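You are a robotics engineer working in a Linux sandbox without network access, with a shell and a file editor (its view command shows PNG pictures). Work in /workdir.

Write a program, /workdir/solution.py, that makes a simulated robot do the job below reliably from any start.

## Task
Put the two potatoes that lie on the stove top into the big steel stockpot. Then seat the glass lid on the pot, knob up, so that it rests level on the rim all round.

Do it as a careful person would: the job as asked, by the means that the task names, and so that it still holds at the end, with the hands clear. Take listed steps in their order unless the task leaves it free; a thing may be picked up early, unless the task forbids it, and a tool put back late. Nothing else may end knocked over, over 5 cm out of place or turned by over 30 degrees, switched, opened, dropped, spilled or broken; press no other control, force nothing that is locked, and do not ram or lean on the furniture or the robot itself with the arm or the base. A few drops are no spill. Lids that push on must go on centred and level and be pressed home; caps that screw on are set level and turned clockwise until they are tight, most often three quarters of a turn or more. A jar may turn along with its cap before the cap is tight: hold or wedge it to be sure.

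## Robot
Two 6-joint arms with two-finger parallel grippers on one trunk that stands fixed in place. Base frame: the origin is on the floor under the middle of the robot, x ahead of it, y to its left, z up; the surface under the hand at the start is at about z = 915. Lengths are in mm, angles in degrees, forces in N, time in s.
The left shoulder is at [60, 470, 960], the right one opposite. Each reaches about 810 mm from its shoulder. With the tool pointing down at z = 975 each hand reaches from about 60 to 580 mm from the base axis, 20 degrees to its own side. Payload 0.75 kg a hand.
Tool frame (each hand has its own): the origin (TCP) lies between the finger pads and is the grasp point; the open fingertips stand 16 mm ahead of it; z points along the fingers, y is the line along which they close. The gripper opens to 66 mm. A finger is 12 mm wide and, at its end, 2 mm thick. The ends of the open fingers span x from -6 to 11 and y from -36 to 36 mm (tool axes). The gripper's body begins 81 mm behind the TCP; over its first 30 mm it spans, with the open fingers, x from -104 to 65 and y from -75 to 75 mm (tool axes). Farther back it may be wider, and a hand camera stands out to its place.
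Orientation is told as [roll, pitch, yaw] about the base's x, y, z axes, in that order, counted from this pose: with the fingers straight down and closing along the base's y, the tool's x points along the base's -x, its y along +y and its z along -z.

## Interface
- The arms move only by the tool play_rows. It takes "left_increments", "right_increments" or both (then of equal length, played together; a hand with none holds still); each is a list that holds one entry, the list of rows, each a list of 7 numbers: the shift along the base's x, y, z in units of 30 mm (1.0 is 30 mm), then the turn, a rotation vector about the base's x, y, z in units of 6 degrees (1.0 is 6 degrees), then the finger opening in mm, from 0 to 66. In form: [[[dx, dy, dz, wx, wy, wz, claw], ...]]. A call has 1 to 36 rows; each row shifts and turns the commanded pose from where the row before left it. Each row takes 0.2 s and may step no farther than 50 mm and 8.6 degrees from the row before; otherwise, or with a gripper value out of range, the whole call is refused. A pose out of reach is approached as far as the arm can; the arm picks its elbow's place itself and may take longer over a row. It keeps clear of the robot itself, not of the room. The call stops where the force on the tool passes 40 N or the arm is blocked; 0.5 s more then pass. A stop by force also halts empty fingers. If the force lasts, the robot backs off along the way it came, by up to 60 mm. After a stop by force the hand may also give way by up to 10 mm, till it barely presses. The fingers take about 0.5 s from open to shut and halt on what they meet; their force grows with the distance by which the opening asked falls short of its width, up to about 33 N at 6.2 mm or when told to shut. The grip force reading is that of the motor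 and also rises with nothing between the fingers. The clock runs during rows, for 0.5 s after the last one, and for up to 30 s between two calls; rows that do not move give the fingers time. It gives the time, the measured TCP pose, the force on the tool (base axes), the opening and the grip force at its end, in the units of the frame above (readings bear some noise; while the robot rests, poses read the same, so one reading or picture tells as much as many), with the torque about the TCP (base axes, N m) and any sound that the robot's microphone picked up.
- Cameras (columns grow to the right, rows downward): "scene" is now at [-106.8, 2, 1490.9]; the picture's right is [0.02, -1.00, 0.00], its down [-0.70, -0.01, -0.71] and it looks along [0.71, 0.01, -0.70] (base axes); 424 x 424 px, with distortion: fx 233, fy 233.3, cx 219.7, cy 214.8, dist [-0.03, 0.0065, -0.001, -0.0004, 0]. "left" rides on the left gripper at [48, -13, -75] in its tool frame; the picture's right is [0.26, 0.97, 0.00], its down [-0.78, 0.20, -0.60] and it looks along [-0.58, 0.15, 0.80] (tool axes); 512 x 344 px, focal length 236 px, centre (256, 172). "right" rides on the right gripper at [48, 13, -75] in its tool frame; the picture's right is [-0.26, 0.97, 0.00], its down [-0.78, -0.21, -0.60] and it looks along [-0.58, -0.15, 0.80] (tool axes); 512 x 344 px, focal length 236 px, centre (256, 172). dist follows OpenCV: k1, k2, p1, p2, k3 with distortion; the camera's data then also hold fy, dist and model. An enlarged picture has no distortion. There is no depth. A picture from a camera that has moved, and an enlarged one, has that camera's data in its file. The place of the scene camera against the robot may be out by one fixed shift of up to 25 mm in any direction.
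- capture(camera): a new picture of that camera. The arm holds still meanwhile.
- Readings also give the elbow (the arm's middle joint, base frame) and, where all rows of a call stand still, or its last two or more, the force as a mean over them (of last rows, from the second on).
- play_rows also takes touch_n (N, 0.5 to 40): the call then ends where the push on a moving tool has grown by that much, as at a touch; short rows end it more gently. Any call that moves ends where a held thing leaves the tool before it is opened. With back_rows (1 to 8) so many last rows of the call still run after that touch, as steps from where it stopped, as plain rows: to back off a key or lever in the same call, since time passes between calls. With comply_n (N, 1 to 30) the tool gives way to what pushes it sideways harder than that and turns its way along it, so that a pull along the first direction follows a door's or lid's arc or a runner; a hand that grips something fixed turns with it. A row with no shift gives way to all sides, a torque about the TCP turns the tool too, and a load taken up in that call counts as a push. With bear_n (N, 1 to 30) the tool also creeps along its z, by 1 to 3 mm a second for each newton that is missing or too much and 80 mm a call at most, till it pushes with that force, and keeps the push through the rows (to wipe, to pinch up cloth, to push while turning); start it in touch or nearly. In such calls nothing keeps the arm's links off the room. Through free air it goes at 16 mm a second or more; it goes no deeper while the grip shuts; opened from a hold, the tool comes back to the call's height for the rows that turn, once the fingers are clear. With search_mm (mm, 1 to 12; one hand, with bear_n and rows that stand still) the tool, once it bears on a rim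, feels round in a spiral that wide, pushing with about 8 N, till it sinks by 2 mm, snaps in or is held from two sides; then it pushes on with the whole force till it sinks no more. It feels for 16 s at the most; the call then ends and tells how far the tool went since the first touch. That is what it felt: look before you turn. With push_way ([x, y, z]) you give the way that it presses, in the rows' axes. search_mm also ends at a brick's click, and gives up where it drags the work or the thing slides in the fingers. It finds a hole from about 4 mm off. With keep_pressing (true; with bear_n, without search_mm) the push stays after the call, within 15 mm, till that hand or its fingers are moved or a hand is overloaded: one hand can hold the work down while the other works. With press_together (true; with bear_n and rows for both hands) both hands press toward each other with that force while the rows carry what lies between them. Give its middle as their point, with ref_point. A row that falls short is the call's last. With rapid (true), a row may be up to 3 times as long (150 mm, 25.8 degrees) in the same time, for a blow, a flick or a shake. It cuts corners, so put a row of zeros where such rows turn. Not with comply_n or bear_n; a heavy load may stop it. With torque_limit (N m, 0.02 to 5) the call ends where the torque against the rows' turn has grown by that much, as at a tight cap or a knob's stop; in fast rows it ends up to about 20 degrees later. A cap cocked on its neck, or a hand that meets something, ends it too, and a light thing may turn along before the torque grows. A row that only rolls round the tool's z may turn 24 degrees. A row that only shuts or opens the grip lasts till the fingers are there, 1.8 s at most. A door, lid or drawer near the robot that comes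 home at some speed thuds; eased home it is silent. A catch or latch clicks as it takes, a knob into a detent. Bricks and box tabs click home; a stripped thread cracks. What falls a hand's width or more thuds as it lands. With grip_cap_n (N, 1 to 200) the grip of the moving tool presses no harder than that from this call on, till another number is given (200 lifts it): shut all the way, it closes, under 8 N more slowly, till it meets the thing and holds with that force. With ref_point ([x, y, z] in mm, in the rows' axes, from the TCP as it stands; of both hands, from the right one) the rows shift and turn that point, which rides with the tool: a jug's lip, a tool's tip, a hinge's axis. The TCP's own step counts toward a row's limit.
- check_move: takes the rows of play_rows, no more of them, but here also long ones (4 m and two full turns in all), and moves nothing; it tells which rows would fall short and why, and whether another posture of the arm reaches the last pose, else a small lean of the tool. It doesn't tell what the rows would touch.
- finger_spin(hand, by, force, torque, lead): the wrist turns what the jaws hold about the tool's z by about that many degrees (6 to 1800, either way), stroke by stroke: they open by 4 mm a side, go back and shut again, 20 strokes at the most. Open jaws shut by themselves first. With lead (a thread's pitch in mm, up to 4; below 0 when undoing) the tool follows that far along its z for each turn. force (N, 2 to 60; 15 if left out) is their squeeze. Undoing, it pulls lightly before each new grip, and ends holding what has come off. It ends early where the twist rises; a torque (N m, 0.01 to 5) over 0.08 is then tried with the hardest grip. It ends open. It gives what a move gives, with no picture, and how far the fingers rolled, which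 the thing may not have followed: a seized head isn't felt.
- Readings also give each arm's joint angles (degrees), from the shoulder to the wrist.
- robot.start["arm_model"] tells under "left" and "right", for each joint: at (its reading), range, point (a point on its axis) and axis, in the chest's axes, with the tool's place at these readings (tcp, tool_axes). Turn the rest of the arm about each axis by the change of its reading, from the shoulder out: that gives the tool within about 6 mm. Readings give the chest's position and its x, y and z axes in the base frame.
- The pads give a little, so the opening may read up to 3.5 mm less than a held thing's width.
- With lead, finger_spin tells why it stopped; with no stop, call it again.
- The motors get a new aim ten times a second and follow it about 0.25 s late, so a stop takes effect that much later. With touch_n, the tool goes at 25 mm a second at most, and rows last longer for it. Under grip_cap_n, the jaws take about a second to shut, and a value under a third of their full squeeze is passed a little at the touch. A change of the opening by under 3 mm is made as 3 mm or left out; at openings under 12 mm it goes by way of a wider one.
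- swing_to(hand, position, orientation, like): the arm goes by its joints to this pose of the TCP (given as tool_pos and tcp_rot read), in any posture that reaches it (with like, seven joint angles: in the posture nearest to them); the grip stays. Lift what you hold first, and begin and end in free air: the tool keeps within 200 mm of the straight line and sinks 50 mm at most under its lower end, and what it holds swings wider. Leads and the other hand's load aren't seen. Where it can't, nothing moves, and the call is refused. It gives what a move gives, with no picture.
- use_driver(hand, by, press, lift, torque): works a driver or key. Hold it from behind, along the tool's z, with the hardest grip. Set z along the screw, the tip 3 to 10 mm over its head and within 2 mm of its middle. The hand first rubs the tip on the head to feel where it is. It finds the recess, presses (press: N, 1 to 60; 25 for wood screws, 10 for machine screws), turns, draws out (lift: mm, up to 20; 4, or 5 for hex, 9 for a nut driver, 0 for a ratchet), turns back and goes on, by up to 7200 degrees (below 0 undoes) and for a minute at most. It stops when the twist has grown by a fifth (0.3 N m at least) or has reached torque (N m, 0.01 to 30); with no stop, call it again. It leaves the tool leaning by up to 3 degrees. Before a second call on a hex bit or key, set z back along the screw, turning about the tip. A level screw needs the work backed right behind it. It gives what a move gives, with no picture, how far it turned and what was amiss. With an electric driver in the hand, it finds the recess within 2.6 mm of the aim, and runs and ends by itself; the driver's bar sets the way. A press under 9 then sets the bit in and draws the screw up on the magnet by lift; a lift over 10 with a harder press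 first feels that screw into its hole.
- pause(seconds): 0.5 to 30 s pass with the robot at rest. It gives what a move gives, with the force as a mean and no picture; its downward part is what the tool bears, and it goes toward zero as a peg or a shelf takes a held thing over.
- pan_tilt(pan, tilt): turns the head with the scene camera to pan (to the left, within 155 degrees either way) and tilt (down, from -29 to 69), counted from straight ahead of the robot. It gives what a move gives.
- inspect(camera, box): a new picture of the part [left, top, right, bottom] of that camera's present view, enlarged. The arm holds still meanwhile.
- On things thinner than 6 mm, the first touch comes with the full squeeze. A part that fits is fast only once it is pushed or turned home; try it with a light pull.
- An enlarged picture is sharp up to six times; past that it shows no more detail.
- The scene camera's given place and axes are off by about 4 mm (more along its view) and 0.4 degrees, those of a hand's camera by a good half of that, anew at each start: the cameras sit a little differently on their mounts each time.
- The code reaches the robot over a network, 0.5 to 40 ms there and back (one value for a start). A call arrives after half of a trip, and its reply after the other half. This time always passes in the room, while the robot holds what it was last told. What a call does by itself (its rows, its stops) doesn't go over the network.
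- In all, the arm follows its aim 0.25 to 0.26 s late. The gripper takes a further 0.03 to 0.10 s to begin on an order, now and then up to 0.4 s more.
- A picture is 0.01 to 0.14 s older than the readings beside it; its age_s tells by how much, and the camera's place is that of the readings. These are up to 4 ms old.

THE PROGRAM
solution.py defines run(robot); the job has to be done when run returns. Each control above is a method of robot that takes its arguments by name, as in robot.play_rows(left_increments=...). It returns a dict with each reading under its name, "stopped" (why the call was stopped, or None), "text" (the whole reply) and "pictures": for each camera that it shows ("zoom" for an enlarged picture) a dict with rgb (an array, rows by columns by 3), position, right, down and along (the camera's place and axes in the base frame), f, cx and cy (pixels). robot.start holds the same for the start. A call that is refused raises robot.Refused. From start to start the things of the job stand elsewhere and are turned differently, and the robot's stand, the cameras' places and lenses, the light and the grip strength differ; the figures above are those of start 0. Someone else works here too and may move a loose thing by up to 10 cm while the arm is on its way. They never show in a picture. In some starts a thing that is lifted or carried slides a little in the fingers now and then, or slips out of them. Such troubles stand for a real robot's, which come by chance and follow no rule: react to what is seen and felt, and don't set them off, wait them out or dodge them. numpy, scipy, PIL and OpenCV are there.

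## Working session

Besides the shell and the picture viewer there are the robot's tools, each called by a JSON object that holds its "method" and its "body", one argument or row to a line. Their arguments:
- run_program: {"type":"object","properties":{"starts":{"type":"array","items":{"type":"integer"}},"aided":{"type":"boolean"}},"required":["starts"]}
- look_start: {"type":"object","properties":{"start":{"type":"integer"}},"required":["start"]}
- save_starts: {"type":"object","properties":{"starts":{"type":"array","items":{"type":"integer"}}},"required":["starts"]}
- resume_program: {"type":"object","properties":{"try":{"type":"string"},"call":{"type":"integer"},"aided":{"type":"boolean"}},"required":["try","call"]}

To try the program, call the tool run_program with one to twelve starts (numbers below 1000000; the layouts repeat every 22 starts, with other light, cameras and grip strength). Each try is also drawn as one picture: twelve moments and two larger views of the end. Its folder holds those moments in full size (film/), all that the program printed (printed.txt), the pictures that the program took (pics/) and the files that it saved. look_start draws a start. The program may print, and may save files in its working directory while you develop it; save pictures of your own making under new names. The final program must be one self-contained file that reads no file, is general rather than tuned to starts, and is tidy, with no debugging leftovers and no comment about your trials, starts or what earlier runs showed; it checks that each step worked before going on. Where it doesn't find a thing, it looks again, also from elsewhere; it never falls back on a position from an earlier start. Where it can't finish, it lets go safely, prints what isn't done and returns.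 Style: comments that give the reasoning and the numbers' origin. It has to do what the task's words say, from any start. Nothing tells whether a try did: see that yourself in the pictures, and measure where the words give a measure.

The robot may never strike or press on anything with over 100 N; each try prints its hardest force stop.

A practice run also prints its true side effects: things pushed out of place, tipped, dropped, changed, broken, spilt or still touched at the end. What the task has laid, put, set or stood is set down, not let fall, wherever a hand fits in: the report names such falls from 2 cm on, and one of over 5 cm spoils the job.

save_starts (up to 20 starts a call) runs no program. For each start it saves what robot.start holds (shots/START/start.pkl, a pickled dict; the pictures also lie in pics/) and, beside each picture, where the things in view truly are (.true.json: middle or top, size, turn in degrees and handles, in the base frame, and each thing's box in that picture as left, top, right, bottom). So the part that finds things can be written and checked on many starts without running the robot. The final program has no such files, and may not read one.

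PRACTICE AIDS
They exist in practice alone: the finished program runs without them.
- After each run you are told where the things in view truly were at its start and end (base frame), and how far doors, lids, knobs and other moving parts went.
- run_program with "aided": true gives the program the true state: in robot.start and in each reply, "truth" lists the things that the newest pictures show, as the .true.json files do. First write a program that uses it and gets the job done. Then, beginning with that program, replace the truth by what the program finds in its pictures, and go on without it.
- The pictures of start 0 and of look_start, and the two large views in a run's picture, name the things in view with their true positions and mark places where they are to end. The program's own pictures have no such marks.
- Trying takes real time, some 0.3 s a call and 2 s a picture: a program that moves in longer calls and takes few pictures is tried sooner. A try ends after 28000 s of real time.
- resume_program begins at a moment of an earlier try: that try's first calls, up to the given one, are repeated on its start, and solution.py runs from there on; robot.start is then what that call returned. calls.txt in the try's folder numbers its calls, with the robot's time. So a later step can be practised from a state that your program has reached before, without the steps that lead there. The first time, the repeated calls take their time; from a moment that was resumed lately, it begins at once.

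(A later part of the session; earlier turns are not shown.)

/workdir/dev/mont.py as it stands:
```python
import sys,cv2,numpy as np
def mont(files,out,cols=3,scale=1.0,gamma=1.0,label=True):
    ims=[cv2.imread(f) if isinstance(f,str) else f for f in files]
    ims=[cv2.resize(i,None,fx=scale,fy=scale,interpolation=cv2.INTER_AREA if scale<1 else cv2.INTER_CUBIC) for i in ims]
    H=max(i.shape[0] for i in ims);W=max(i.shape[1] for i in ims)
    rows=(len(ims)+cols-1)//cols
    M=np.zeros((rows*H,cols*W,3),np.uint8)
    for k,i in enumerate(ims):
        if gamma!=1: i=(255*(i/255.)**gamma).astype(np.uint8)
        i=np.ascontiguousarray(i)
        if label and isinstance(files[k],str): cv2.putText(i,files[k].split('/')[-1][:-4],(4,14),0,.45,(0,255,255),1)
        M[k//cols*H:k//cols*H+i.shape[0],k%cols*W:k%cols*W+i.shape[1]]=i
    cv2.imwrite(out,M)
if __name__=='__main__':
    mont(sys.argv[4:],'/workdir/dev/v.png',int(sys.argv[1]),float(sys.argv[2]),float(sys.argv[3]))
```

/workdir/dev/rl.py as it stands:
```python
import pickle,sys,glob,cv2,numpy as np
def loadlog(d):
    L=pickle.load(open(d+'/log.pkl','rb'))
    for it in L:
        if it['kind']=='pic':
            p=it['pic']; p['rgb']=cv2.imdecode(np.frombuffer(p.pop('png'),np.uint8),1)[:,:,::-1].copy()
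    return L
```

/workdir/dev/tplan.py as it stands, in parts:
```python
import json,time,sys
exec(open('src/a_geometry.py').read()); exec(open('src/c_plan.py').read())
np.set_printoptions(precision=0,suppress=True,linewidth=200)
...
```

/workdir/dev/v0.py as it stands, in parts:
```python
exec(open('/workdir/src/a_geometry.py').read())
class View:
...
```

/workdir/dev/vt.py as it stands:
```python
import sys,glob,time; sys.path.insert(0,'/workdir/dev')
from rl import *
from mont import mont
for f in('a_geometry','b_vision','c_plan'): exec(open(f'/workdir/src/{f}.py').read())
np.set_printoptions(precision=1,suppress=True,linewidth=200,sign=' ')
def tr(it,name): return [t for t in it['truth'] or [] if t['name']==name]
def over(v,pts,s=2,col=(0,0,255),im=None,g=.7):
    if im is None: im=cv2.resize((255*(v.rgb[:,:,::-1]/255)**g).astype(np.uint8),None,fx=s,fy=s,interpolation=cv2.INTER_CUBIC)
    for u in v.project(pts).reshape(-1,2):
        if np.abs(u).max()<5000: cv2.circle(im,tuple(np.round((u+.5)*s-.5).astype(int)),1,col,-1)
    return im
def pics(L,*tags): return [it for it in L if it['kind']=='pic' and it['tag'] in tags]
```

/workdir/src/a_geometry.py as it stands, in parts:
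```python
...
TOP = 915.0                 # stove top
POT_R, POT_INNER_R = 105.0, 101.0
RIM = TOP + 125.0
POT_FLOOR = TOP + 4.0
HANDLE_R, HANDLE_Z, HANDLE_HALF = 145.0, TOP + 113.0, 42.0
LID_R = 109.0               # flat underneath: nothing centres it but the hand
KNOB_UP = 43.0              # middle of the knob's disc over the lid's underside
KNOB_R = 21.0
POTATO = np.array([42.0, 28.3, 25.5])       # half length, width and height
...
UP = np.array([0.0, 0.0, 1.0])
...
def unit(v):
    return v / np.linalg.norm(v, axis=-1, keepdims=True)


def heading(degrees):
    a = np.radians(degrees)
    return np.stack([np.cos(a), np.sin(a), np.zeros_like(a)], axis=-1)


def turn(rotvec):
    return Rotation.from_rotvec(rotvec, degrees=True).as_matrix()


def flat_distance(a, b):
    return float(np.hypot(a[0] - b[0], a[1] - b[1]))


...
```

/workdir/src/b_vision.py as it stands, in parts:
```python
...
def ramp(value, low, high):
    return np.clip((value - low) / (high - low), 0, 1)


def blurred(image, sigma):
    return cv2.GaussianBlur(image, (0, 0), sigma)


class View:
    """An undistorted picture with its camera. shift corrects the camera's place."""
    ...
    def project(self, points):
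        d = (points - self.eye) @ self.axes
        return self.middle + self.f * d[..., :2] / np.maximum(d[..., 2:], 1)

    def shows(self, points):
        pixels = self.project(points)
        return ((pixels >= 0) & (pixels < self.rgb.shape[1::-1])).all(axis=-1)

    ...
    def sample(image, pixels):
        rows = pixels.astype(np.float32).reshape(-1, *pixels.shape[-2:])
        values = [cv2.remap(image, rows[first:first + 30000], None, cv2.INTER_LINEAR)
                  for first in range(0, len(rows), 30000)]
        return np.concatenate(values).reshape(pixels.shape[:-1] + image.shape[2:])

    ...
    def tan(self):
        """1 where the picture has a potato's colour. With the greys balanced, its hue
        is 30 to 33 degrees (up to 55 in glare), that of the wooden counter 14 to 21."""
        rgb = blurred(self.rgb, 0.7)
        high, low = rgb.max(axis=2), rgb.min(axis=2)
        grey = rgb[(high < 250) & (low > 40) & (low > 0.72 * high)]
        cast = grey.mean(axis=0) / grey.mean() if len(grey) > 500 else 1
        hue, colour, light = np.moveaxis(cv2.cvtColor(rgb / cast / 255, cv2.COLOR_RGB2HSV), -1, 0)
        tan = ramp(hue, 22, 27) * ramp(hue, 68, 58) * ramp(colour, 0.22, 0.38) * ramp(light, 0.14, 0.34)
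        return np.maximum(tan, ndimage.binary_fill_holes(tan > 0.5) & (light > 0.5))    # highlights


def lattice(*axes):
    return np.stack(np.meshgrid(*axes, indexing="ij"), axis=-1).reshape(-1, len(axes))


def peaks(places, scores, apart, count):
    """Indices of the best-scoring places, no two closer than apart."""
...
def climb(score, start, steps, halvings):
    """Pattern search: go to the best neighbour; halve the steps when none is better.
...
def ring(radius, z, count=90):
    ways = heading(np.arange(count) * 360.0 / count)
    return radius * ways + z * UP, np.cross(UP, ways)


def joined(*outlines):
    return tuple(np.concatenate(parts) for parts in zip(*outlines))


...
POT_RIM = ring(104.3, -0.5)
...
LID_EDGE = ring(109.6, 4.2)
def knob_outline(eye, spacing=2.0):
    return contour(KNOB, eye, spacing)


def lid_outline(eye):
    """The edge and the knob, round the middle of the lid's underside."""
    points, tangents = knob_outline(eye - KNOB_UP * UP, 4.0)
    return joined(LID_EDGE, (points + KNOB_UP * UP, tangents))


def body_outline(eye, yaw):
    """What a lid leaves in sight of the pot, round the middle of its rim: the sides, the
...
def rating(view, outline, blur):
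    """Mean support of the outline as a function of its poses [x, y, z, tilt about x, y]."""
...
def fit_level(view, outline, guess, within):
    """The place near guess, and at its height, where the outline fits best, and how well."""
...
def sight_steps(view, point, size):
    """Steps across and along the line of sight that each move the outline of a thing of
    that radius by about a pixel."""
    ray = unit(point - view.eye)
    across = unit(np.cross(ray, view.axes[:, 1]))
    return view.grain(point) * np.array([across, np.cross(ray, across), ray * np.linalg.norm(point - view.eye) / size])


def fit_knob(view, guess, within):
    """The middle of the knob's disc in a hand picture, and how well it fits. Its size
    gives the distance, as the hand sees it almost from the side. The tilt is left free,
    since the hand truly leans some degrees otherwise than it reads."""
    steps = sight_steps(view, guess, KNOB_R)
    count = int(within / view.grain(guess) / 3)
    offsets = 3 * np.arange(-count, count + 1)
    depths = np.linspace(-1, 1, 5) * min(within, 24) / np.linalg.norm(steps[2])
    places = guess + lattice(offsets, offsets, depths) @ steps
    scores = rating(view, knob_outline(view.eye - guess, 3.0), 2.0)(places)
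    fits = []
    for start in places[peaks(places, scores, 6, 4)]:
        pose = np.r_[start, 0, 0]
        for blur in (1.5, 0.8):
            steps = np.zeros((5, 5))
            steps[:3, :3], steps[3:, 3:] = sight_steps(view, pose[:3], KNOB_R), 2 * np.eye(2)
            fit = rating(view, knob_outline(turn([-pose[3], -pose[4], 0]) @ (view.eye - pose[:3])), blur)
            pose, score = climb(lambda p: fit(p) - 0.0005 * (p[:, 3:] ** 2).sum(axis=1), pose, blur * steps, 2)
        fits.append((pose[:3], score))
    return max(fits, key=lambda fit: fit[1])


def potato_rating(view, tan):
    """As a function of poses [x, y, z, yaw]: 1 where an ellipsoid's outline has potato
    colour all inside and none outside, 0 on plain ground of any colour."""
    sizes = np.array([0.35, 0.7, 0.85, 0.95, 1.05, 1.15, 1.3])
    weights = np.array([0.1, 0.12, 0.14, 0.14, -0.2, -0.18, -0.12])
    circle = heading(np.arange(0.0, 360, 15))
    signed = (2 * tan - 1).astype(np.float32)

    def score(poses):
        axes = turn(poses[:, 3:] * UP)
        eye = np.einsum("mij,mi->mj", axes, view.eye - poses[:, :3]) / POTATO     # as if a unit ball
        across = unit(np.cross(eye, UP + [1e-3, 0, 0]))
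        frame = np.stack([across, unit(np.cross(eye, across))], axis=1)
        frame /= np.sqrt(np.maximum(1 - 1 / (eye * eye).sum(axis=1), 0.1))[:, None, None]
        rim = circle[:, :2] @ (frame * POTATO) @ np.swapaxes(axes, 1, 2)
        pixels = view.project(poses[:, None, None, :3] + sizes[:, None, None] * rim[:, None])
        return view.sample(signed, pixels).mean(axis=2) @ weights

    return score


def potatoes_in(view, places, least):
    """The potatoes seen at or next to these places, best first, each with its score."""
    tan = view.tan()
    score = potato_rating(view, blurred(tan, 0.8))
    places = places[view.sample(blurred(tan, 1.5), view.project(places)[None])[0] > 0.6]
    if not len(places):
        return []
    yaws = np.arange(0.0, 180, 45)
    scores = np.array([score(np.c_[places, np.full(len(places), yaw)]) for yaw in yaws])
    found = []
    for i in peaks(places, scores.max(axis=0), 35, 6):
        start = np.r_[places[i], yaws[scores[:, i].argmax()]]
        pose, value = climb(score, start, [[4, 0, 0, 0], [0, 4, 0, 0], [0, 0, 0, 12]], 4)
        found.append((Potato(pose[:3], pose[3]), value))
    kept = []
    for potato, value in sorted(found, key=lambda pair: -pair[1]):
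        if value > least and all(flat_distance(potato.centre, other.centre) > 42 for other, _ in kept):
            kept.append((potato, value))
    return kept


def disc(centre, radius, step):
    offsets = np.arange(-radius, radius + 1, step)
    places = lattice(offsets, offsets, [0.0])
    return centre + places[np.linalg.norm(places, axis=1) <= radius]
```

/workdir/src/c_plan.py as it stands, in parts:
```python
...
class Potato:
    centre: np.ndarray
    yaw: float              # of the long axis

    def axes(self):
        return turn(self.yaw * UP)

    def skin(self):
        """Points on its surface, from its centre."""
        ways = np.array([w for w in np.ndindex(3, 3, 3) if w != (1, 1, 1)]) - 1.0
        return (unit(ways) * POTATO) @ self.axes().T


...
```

```bash
cd /workdir && python - <<'E'
s=open('src/b_vision.py').read()
s=s.replace('''        tan = ramp(hue, 22, 27) * ramp(hue, 68, 58) * ramp(colour, 0.22, 0.38) * ramp(light, 0.14, 0.34)
        return np.maximum(tan, ndimage.binary_fill_holes(tan > 0.5) & (light > 0.5))    # highlights
''','''        tan = ramp(hue, 22, 27) * ramp(hue, 68, 58) * ramp(colour, 0.22, 0.38)
        # Mirror images in the stove and the pot have under half the potato's brightness.
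        lit = light[(tan > 0.9) & (light > 0.2)]
        tan *= ramp(light / (np.percentile(lit, 80) if len(lit) > 20 else 1), 0.25, 0.5)
        return np.maximum(tan, ndimage.binary_fill_holes(tan > 0.5))    # highlights are white
''')
a=s.index('def fit_knob'); b=s.index('def potato_rating')
s=s[:a]+'''def sighted_places(view, outline, size, guess, within, deep):
    """Rough fits of an outline within so many mm across the line of sight and so deep
    along it. The distance comes from the thing's size."""
    steps = 3 * sight_steps(view, guess, size)
    counts = np.ceil(np.array([within, within, deep]) / np.linalg.norm(steps, axis=1))
    places = guess + lattice(*[np.arange(-count, count + 1) for count in counts]) @ steps
    return places[peaks(places, rating(view, outline, 2.0)(places), 6, 4)]


def fit_rim(view, guess):
    """The middle of the pot's rim at whatever height it seems to lie, and how well it fits."""
    fits = [climb(rating(view, POT_RIM, 0.8), start, 1.5 * sight_steps(view, start, POT_R), 4)
            for start in sighted_places(view, ring(104.3, -0.5, 45), POT_R, guess, 35, 40)]
    return max(fits, key=lambda fit: fit[1])


def handle_yaw(view, centre):
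    yaws = np.arange(0.0, 180, 1.5)
    return yaws[np.argmax([rating(view, body_outline(view.eye - centre, yaw), 1.2)(centre[None]) for yaw in yaws])]


def fit_knob(view, guess, within):
    """The middle of the knob's disc in a hand picture, and how well it fits. The tilt is
    left free, since the hand truly leans some degrees otherwise than it reads."""
    fits = []
    for start in sighted_places(view, knob_outline(view.eye - guess, 3.0), KNOB_R, guess, within, 0.7 * within):
        pose = np.r_[start, 0, 0]
        for blur in (1.5, 0.8):
            steps = np.zeros((5, 5))
            steps[:3, :3], steps[3:, 3:] = sight_steps(view, pose[:3], KNOB_R), 2 * np.eye(2)
            fit = rating(view, knob_outline(turn([-pose[3], -pose[4], 0]) @ (view.eye - pose[:3])), blur)
            pose, score = climb(lambda p: fit(p) - 0.0005 * (p[:, 3:] ** 2).sum(axis=1), pose, blur * steps, 2)
        fits.append((pose[:3], score))
    return max(fits, key=lambda fit: fit[1])


def stove_places(z, step):
    """Places all over the stove, wherever the robot's stand may be against it."""
    return lattice(np.arange(250.0, 800, step), np.arange(-520.0, 480, step), [z])


def likely_places(view, outline, z, count):
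    """Where on the stove, at that height, the outline fits best."""
    places = stove_places(z, 6.0)
    places = places[view.shows(places)]
    points, tangents = outline
    score = rating(view, (points[::2], tangents[::2]), 1.0)
    scores = np.concatenate([score(part) for part in np.array_split(places, 8)])
    fits = [climb(rating(view, outline, 0.8), start, 3 * np.eye(3)[:2], 2)
            for start in places[peaks(places, scores, 30, 2 * count)]]
    return [place for place, _ in sorted(fits, key=lambda fit: -fit[1])[:count]]


'''+s[b:]
a=s.index('def potatoes_in'); b=s.index('def disc')
s=s[:a]+'''def potatoes_in(view, places, least, close=False):
    """The potatoes seen at or next to these places that score at least so much, best
    first. From close by, their size tells their height too."""
    tan = view.tan()
    score = potato_rating(view, blurred(tan, 0.8))
    places = places[view.sample(blurred(tan, 1.5), view.project(places)[None])[0] > 0.6]
    if not len(places):
        return []
    yaws = np.arange(0.0, 180, 45)
    scores = np.array([score(np.c_[places, np.full(len(places), yaw)]) for yaw in yaws])
    fits = []
    for i in peaks(places, scores.max(axis=0), 35, 6):
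        steps = [[4, 0, 0, 0], [0, 4, 0, 0], [0, 0, 0, 12]]
        if close:
            steps.append([*(4 * unit(places[i] - view.eye)), 0])
        fits.append(climb(lambda poses: score(poses) - 0.0002 * (poses[:, 2] - places[i, 2]) ** 2,
                          np.r_[places[i], yaws[scores[:, i].argmax()]], steps, 4))
    found = []
    for pose, value in sorted(fits, key=lambda fit: -fit[1]):
        if value > least and all(flat_distance(pose, other.centre) > 42 for other in found):
            found.append(Potato(pose[:3], pose[3], value))
    return found


'''+s[b:]
open('src/b_vision.py','w').write(s)
s=open('src/c_plan.py').read()
s=s.replace('''    yaw: float              # of the long axis
''','''    yaw: float              # of the long axis
    score: float = 1.0      # how well its picture fitted
''')
open('src/c_plan.py','w').write(s)
s=open('src/a_geometry.py').read()
s=s.replace("HANDLE_R, HANDLE_Z, HANDLE_HALF = 145.0, TOP + 113.0, 42.0","HANDLE_R, HANDLE_Z, HANDLE_HALF = 145.0, TOP + 113.5, 42.0").replace("KNOB_R = 21.0","KNOB_R = 20.0")
open('src/a_geometry.py','w').write(s)
E
cat > dev/t.py <<'E'
exec(open('/workdir/dev/vt.py').read())
for d in ['runs/008_start3']+sorted(glob.glob('runs/010*')):
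    L=loadlog(d); print(d)
    it=pics(L,'pot')[0]; v=View(it['pic']); t=tr(it,'stockpot')[0]; C=np.array([*t['centre'][:2],RIM])
    t0=time.time(); q,s=fit_rim(v,C); sh=np.array([0,0,RIM-q[2]]); v=View(it['pic'],sh); p,s=fit_level(v,POT_RIM,q*[1,1,0]+RIM*UP,10); yaw=handle_yaw(v,p)
    print(' rim',q-C,'%.2f'%s,'yaw',(yaw-t['yaw']+90)%180-90,'%.1fs'%(time.time()-t0)); sh+=C-p
    o=body_outline(v.eye-C,yaw)
    for it in pics(L,'pot_high'):
        if it['cam']=='scene': v=View(it['pic'],sh); h,s=fit_level(v,joined(POT_RIM,o),C,15); h2,s2=fit_level(v,joined(POT_RIM,o),C+[40,30,0],15); print('   high',(h-C)[:2],'%.2f (false %.2f)'%(s,s2),end='')
    print()
    for it in pics(L,'lid','lid_down','lid_on'):
        v=View(it['pic'],sh); K=np.array(tr(it,'stockpot lid')[0]['centre'])-[0,0,25]
        p,s=fit_level(v,LID_EDGE,K,30); p2,s2=fit_level(v,lid_outline(v.eye-K),K,30)
        k,s3=fit_level(v,knob_outline(v.eye-K-43*UP),K+43*UP,8)
        h,s4=fit_level(v,o,C,15); h2,s5=fit_level(v,o,C+[40,30,0],15)
        print('  ',it['tag'].ljust(9),(p-K)[:2],'%.2f'%s,' both',(p2-K)[:2],'%.2f'%s2,'knob',(k-K)[:2],'%.2f'%s3,'body',(h-C)[:2],'%.2f (%.2f)'%(s4,s5))
E
time python dev/t.py
```

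```text
runs/008_start3
 rim [ -2.7 -17.3  -3.1] 0.96 yaw -0.5 0.1s
   high [ 0.4 -0.1] 0.66 (false 0.13)   high [ 0.4  0. ] 0.68 (false 0.14)
   lid       [ 0.8 -0.6] 1.03  both [ 0.9 -0.5] 1.05 knob [ 1.1 -0.5] 1.07 body [-14. -14.] 0.00 (0.00)
   lid_down  [ 1.  0.] 0.72  both [ 1.1 -0.4] 0.58 knob [ 0.  -1.9] 0.34 body [-0.3  0.1] 0.53 (0.14)
   lid_on    [ 1.  -0.3] 0.86  both [ 1.  -0.1] 0.93 knob [ 1.1  0. ] 1.07 body [-0.3  0.3] 0.50 (0.17)
   lid_down  [-0.4 -0.3] 0.67  both [-0.6 -0.1] 0.49 knob [-16.5   2.4] 0.17 body [ 0.9  0. ] 0.55 (0.20)
   lid_on    [ 0.1 -0.7] 0.81  both [ 0.3 -0.4] 0.86 knob [ 0.7 -0.3] 1.07 body [ 1.  0.] 0.62 (0.21)
runs/010_start1
 rim [-5.9 15.6 -1.3] 0.87 yaw -0.5 0.1s
   high [ 0.  0.] 0.55 (false 0.09)   high [-0.1  0. ] 0.53 (false 0.09)
   lid       [-1.   0.6] 0.91  both [-1.   0.8] 0.79 knob [-0.9  1.7] 0.50 body [-14.2 -14.2] 0.00 (0.00)
   lid_down  [ 2.4  0.8] 0.56  both [ 2.4  0.7] 0.42 knob [-4.3 -3.1] 0.16 body [-1.2  0. ] 0.38 (0.04)
   lid_on    [ 2.2  0.4] 0.72  both [ 1.9  0.3] 0.80 knob [ 1.1  0.1] 1.05 body [-1.3  0.3] 0.41 (0.04)
   lid_down  [ 2.2  0. ] 0.61  both [ 2.2  0. ] 0.45 knob [-12.3   4.4] 0.16 body [ 0.4  0. ] 0.52 (0.09)
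   lid_on    [ 2.3  0.4] 0.70  both [ 1.7  0. ] 0.78 knob [ 1.3  0. ] 1.07 body [ 0.4 -0.1] 0.52 (0.06)
runs/010_start13
 rim [ 3.6 15.3 -8.8] 0.86 yaw 3.0 0.1s
   high [-1.5  1.3] 0.49 (false 0.10)   high [-1.8  1.5] 0.51 (false 0.07)
   lid       [-2.5  3.1] 0.71  both [-1.7  5. ] 0.69 knob [-1.7  5.2] 1.05 body [-1.9  3.4] 0.05 (0.03)
   lid_down  [ 0.1  1.9] 0.54  both [-0.7 -2.3] 0.47 knob [-0.1 -1. ] 0.22 body [-7.3 -0.7] 0.31 (0.17)
   lid_on    [ 1.3  2.4] 0.70  both [ 1.2  0.9] 0.65 knob [ 0.1  0.1] 1.05 body [-3.1 -2.4] 0.34 (0.17)
   lid_down  [ 0.4  1.9] 0.56  both [ 0.4  1.9] 0.43 knob [ 0.4  5.2] 0.17 body [-1.8  2.2] 0.41 (0.08)
   lid_on    [ 0.9  1.3] 0.67  both [ 1.8 -1.6] 0.65 knob [ 0.4 -1. ] 1.07 body [-7.4  1.6] 0.42 (0.11)
runs/010_start16
 rim [-8.5  5.  -0.8] 0.87 yaw 0.0 0.1s
   high [-0.1 -0.1] 0.62 (false 0.10)   high [-0.6  0. ] 0.62 (false 0.11)
   lid       [-3.2 -0.3] 0.92  both [-3.2 -0.1] 0.97 knob [-3.   0.2] 1.10 body [ 5.3  1.1] 0.27 (0.06)
   lid_down  [ 0.7 -0.9] 0.54  both [ 0.9 -1. ] 0.42 knob [-5.3 -1.8] 0.18 body [-2.3  0.1] 0.52 (0.16)
   lid_on    [ 0.9  0.3] 0.73  both [ 0.6  0.9] 0.81 knob [ 0.3  1.1] 1.05 body [-1.2 -0.1] 0.49 (0.16)
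   lid_down  [ 1.2  0.3] 0.59  both [ 1.   0.7] 0.46 knob [-5.2 -4. ] 0.13 body [-3.2  0.3] 0.56 (0.14)
   lid_on    [ 1.5  0.1] 0.67  both [ 1.3  0.4] 0.77 knob [ 1.1  0.7] 1.07 body [-2.9  0.3] 0.56 (0.14)
runs/010_start5
 rim [-19.1  -8.2   5.3] 0.88 yaw -1.0 0.1s
   high [ 0.6 -0.1] 0.56 (false 0.08)   high [ 0.4 -0.3] 0.54 (false 0.08)
   lid       [ 0.2 -1.4] 0.90  both [ 0.1 -1.4] 0.79 knob [-0.6 -0.4] 0.59 body [-13.7 -13.7] 0.00 (0.00)
   lid_down  [ 1.5  0.4] 0.70  both [ 1.5  0.6] 0.56 knob [ 0.5  1.1] 0.20 body [ 1.3 -0.4] 0.40 (0.14)
   lid_on    [ 1.8  0.6] 0.80  both [ 1.4  0.7] 0.83 knob [ 0.5  0.9] 1.04 body [ 1.5 -0.3] 0.39 (0.11)
   lid_down  [ 1.9  0. ] 0.67  both [ 1.6  0.3] 0.53 knob [ 4.2 -4. ] 0.17 body [ 1.7 -0.3] 0.45 (0.13)
   lid_on    [ 1.9 -0.1] 0.74  both [ 1.6  0.1] 0.81 knob [ 1.   0.4] 1.06 body [ 1.2  0.1] 0.49 (0.10)
real	0m3.238s
user	0m3.206s
sys	0m0.147s
```

```bash
cd /workdir && cat > dev/t.py <<'E'
exec(open('/workdir/dev/vt.py').read())
offs={'runs/008_start3':[-1.13,-17.63,-3.94],'runs/010_start1':[-8.15,15.81,.55],'runs/010_start13':[-10.63,16.09,.99],'runs/010_start16':[-11.82,5.5,1.4],'runs/010_start5':[-17.46,-8.57,4.3]}
rows=[]
for d,off in offs.items():
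    L=loadlog(d); row=[]
    for it,name,z in((pics(L,'pot')[0],'stockpot',0),(pics(L,'lid_on')[-1],'stockpot lid',4.2)):
        v=View(it['pic'],-np.array(off)); C=np.array([*tr(it,name)[0]['centre'][:2],RIM+z])
        a,r=np.meshgrid(np.arange(0,360,.45),np.arange(122,90,-.25))
        u=v.project(C+r[...,None]*heading(a)).astype(np.float32)
        im=cv2.remap(it['pic']['rgb'][:,:,::-1].copy(),u[...,0],u[...,1],cv2.INTER_CUBIC); im=(255*(im/255.)**.7).astype(np.uint8)
        for rr in(100,105,110): im[int((122-rr)*4),::6]=(0,0,255)
        row.append(im)
    rows.append(np.hstack(row))
cv2.imwrite('dev/v.png',np.vstack(rows))
E
python dev/t.py
```

```text
(no output)
```

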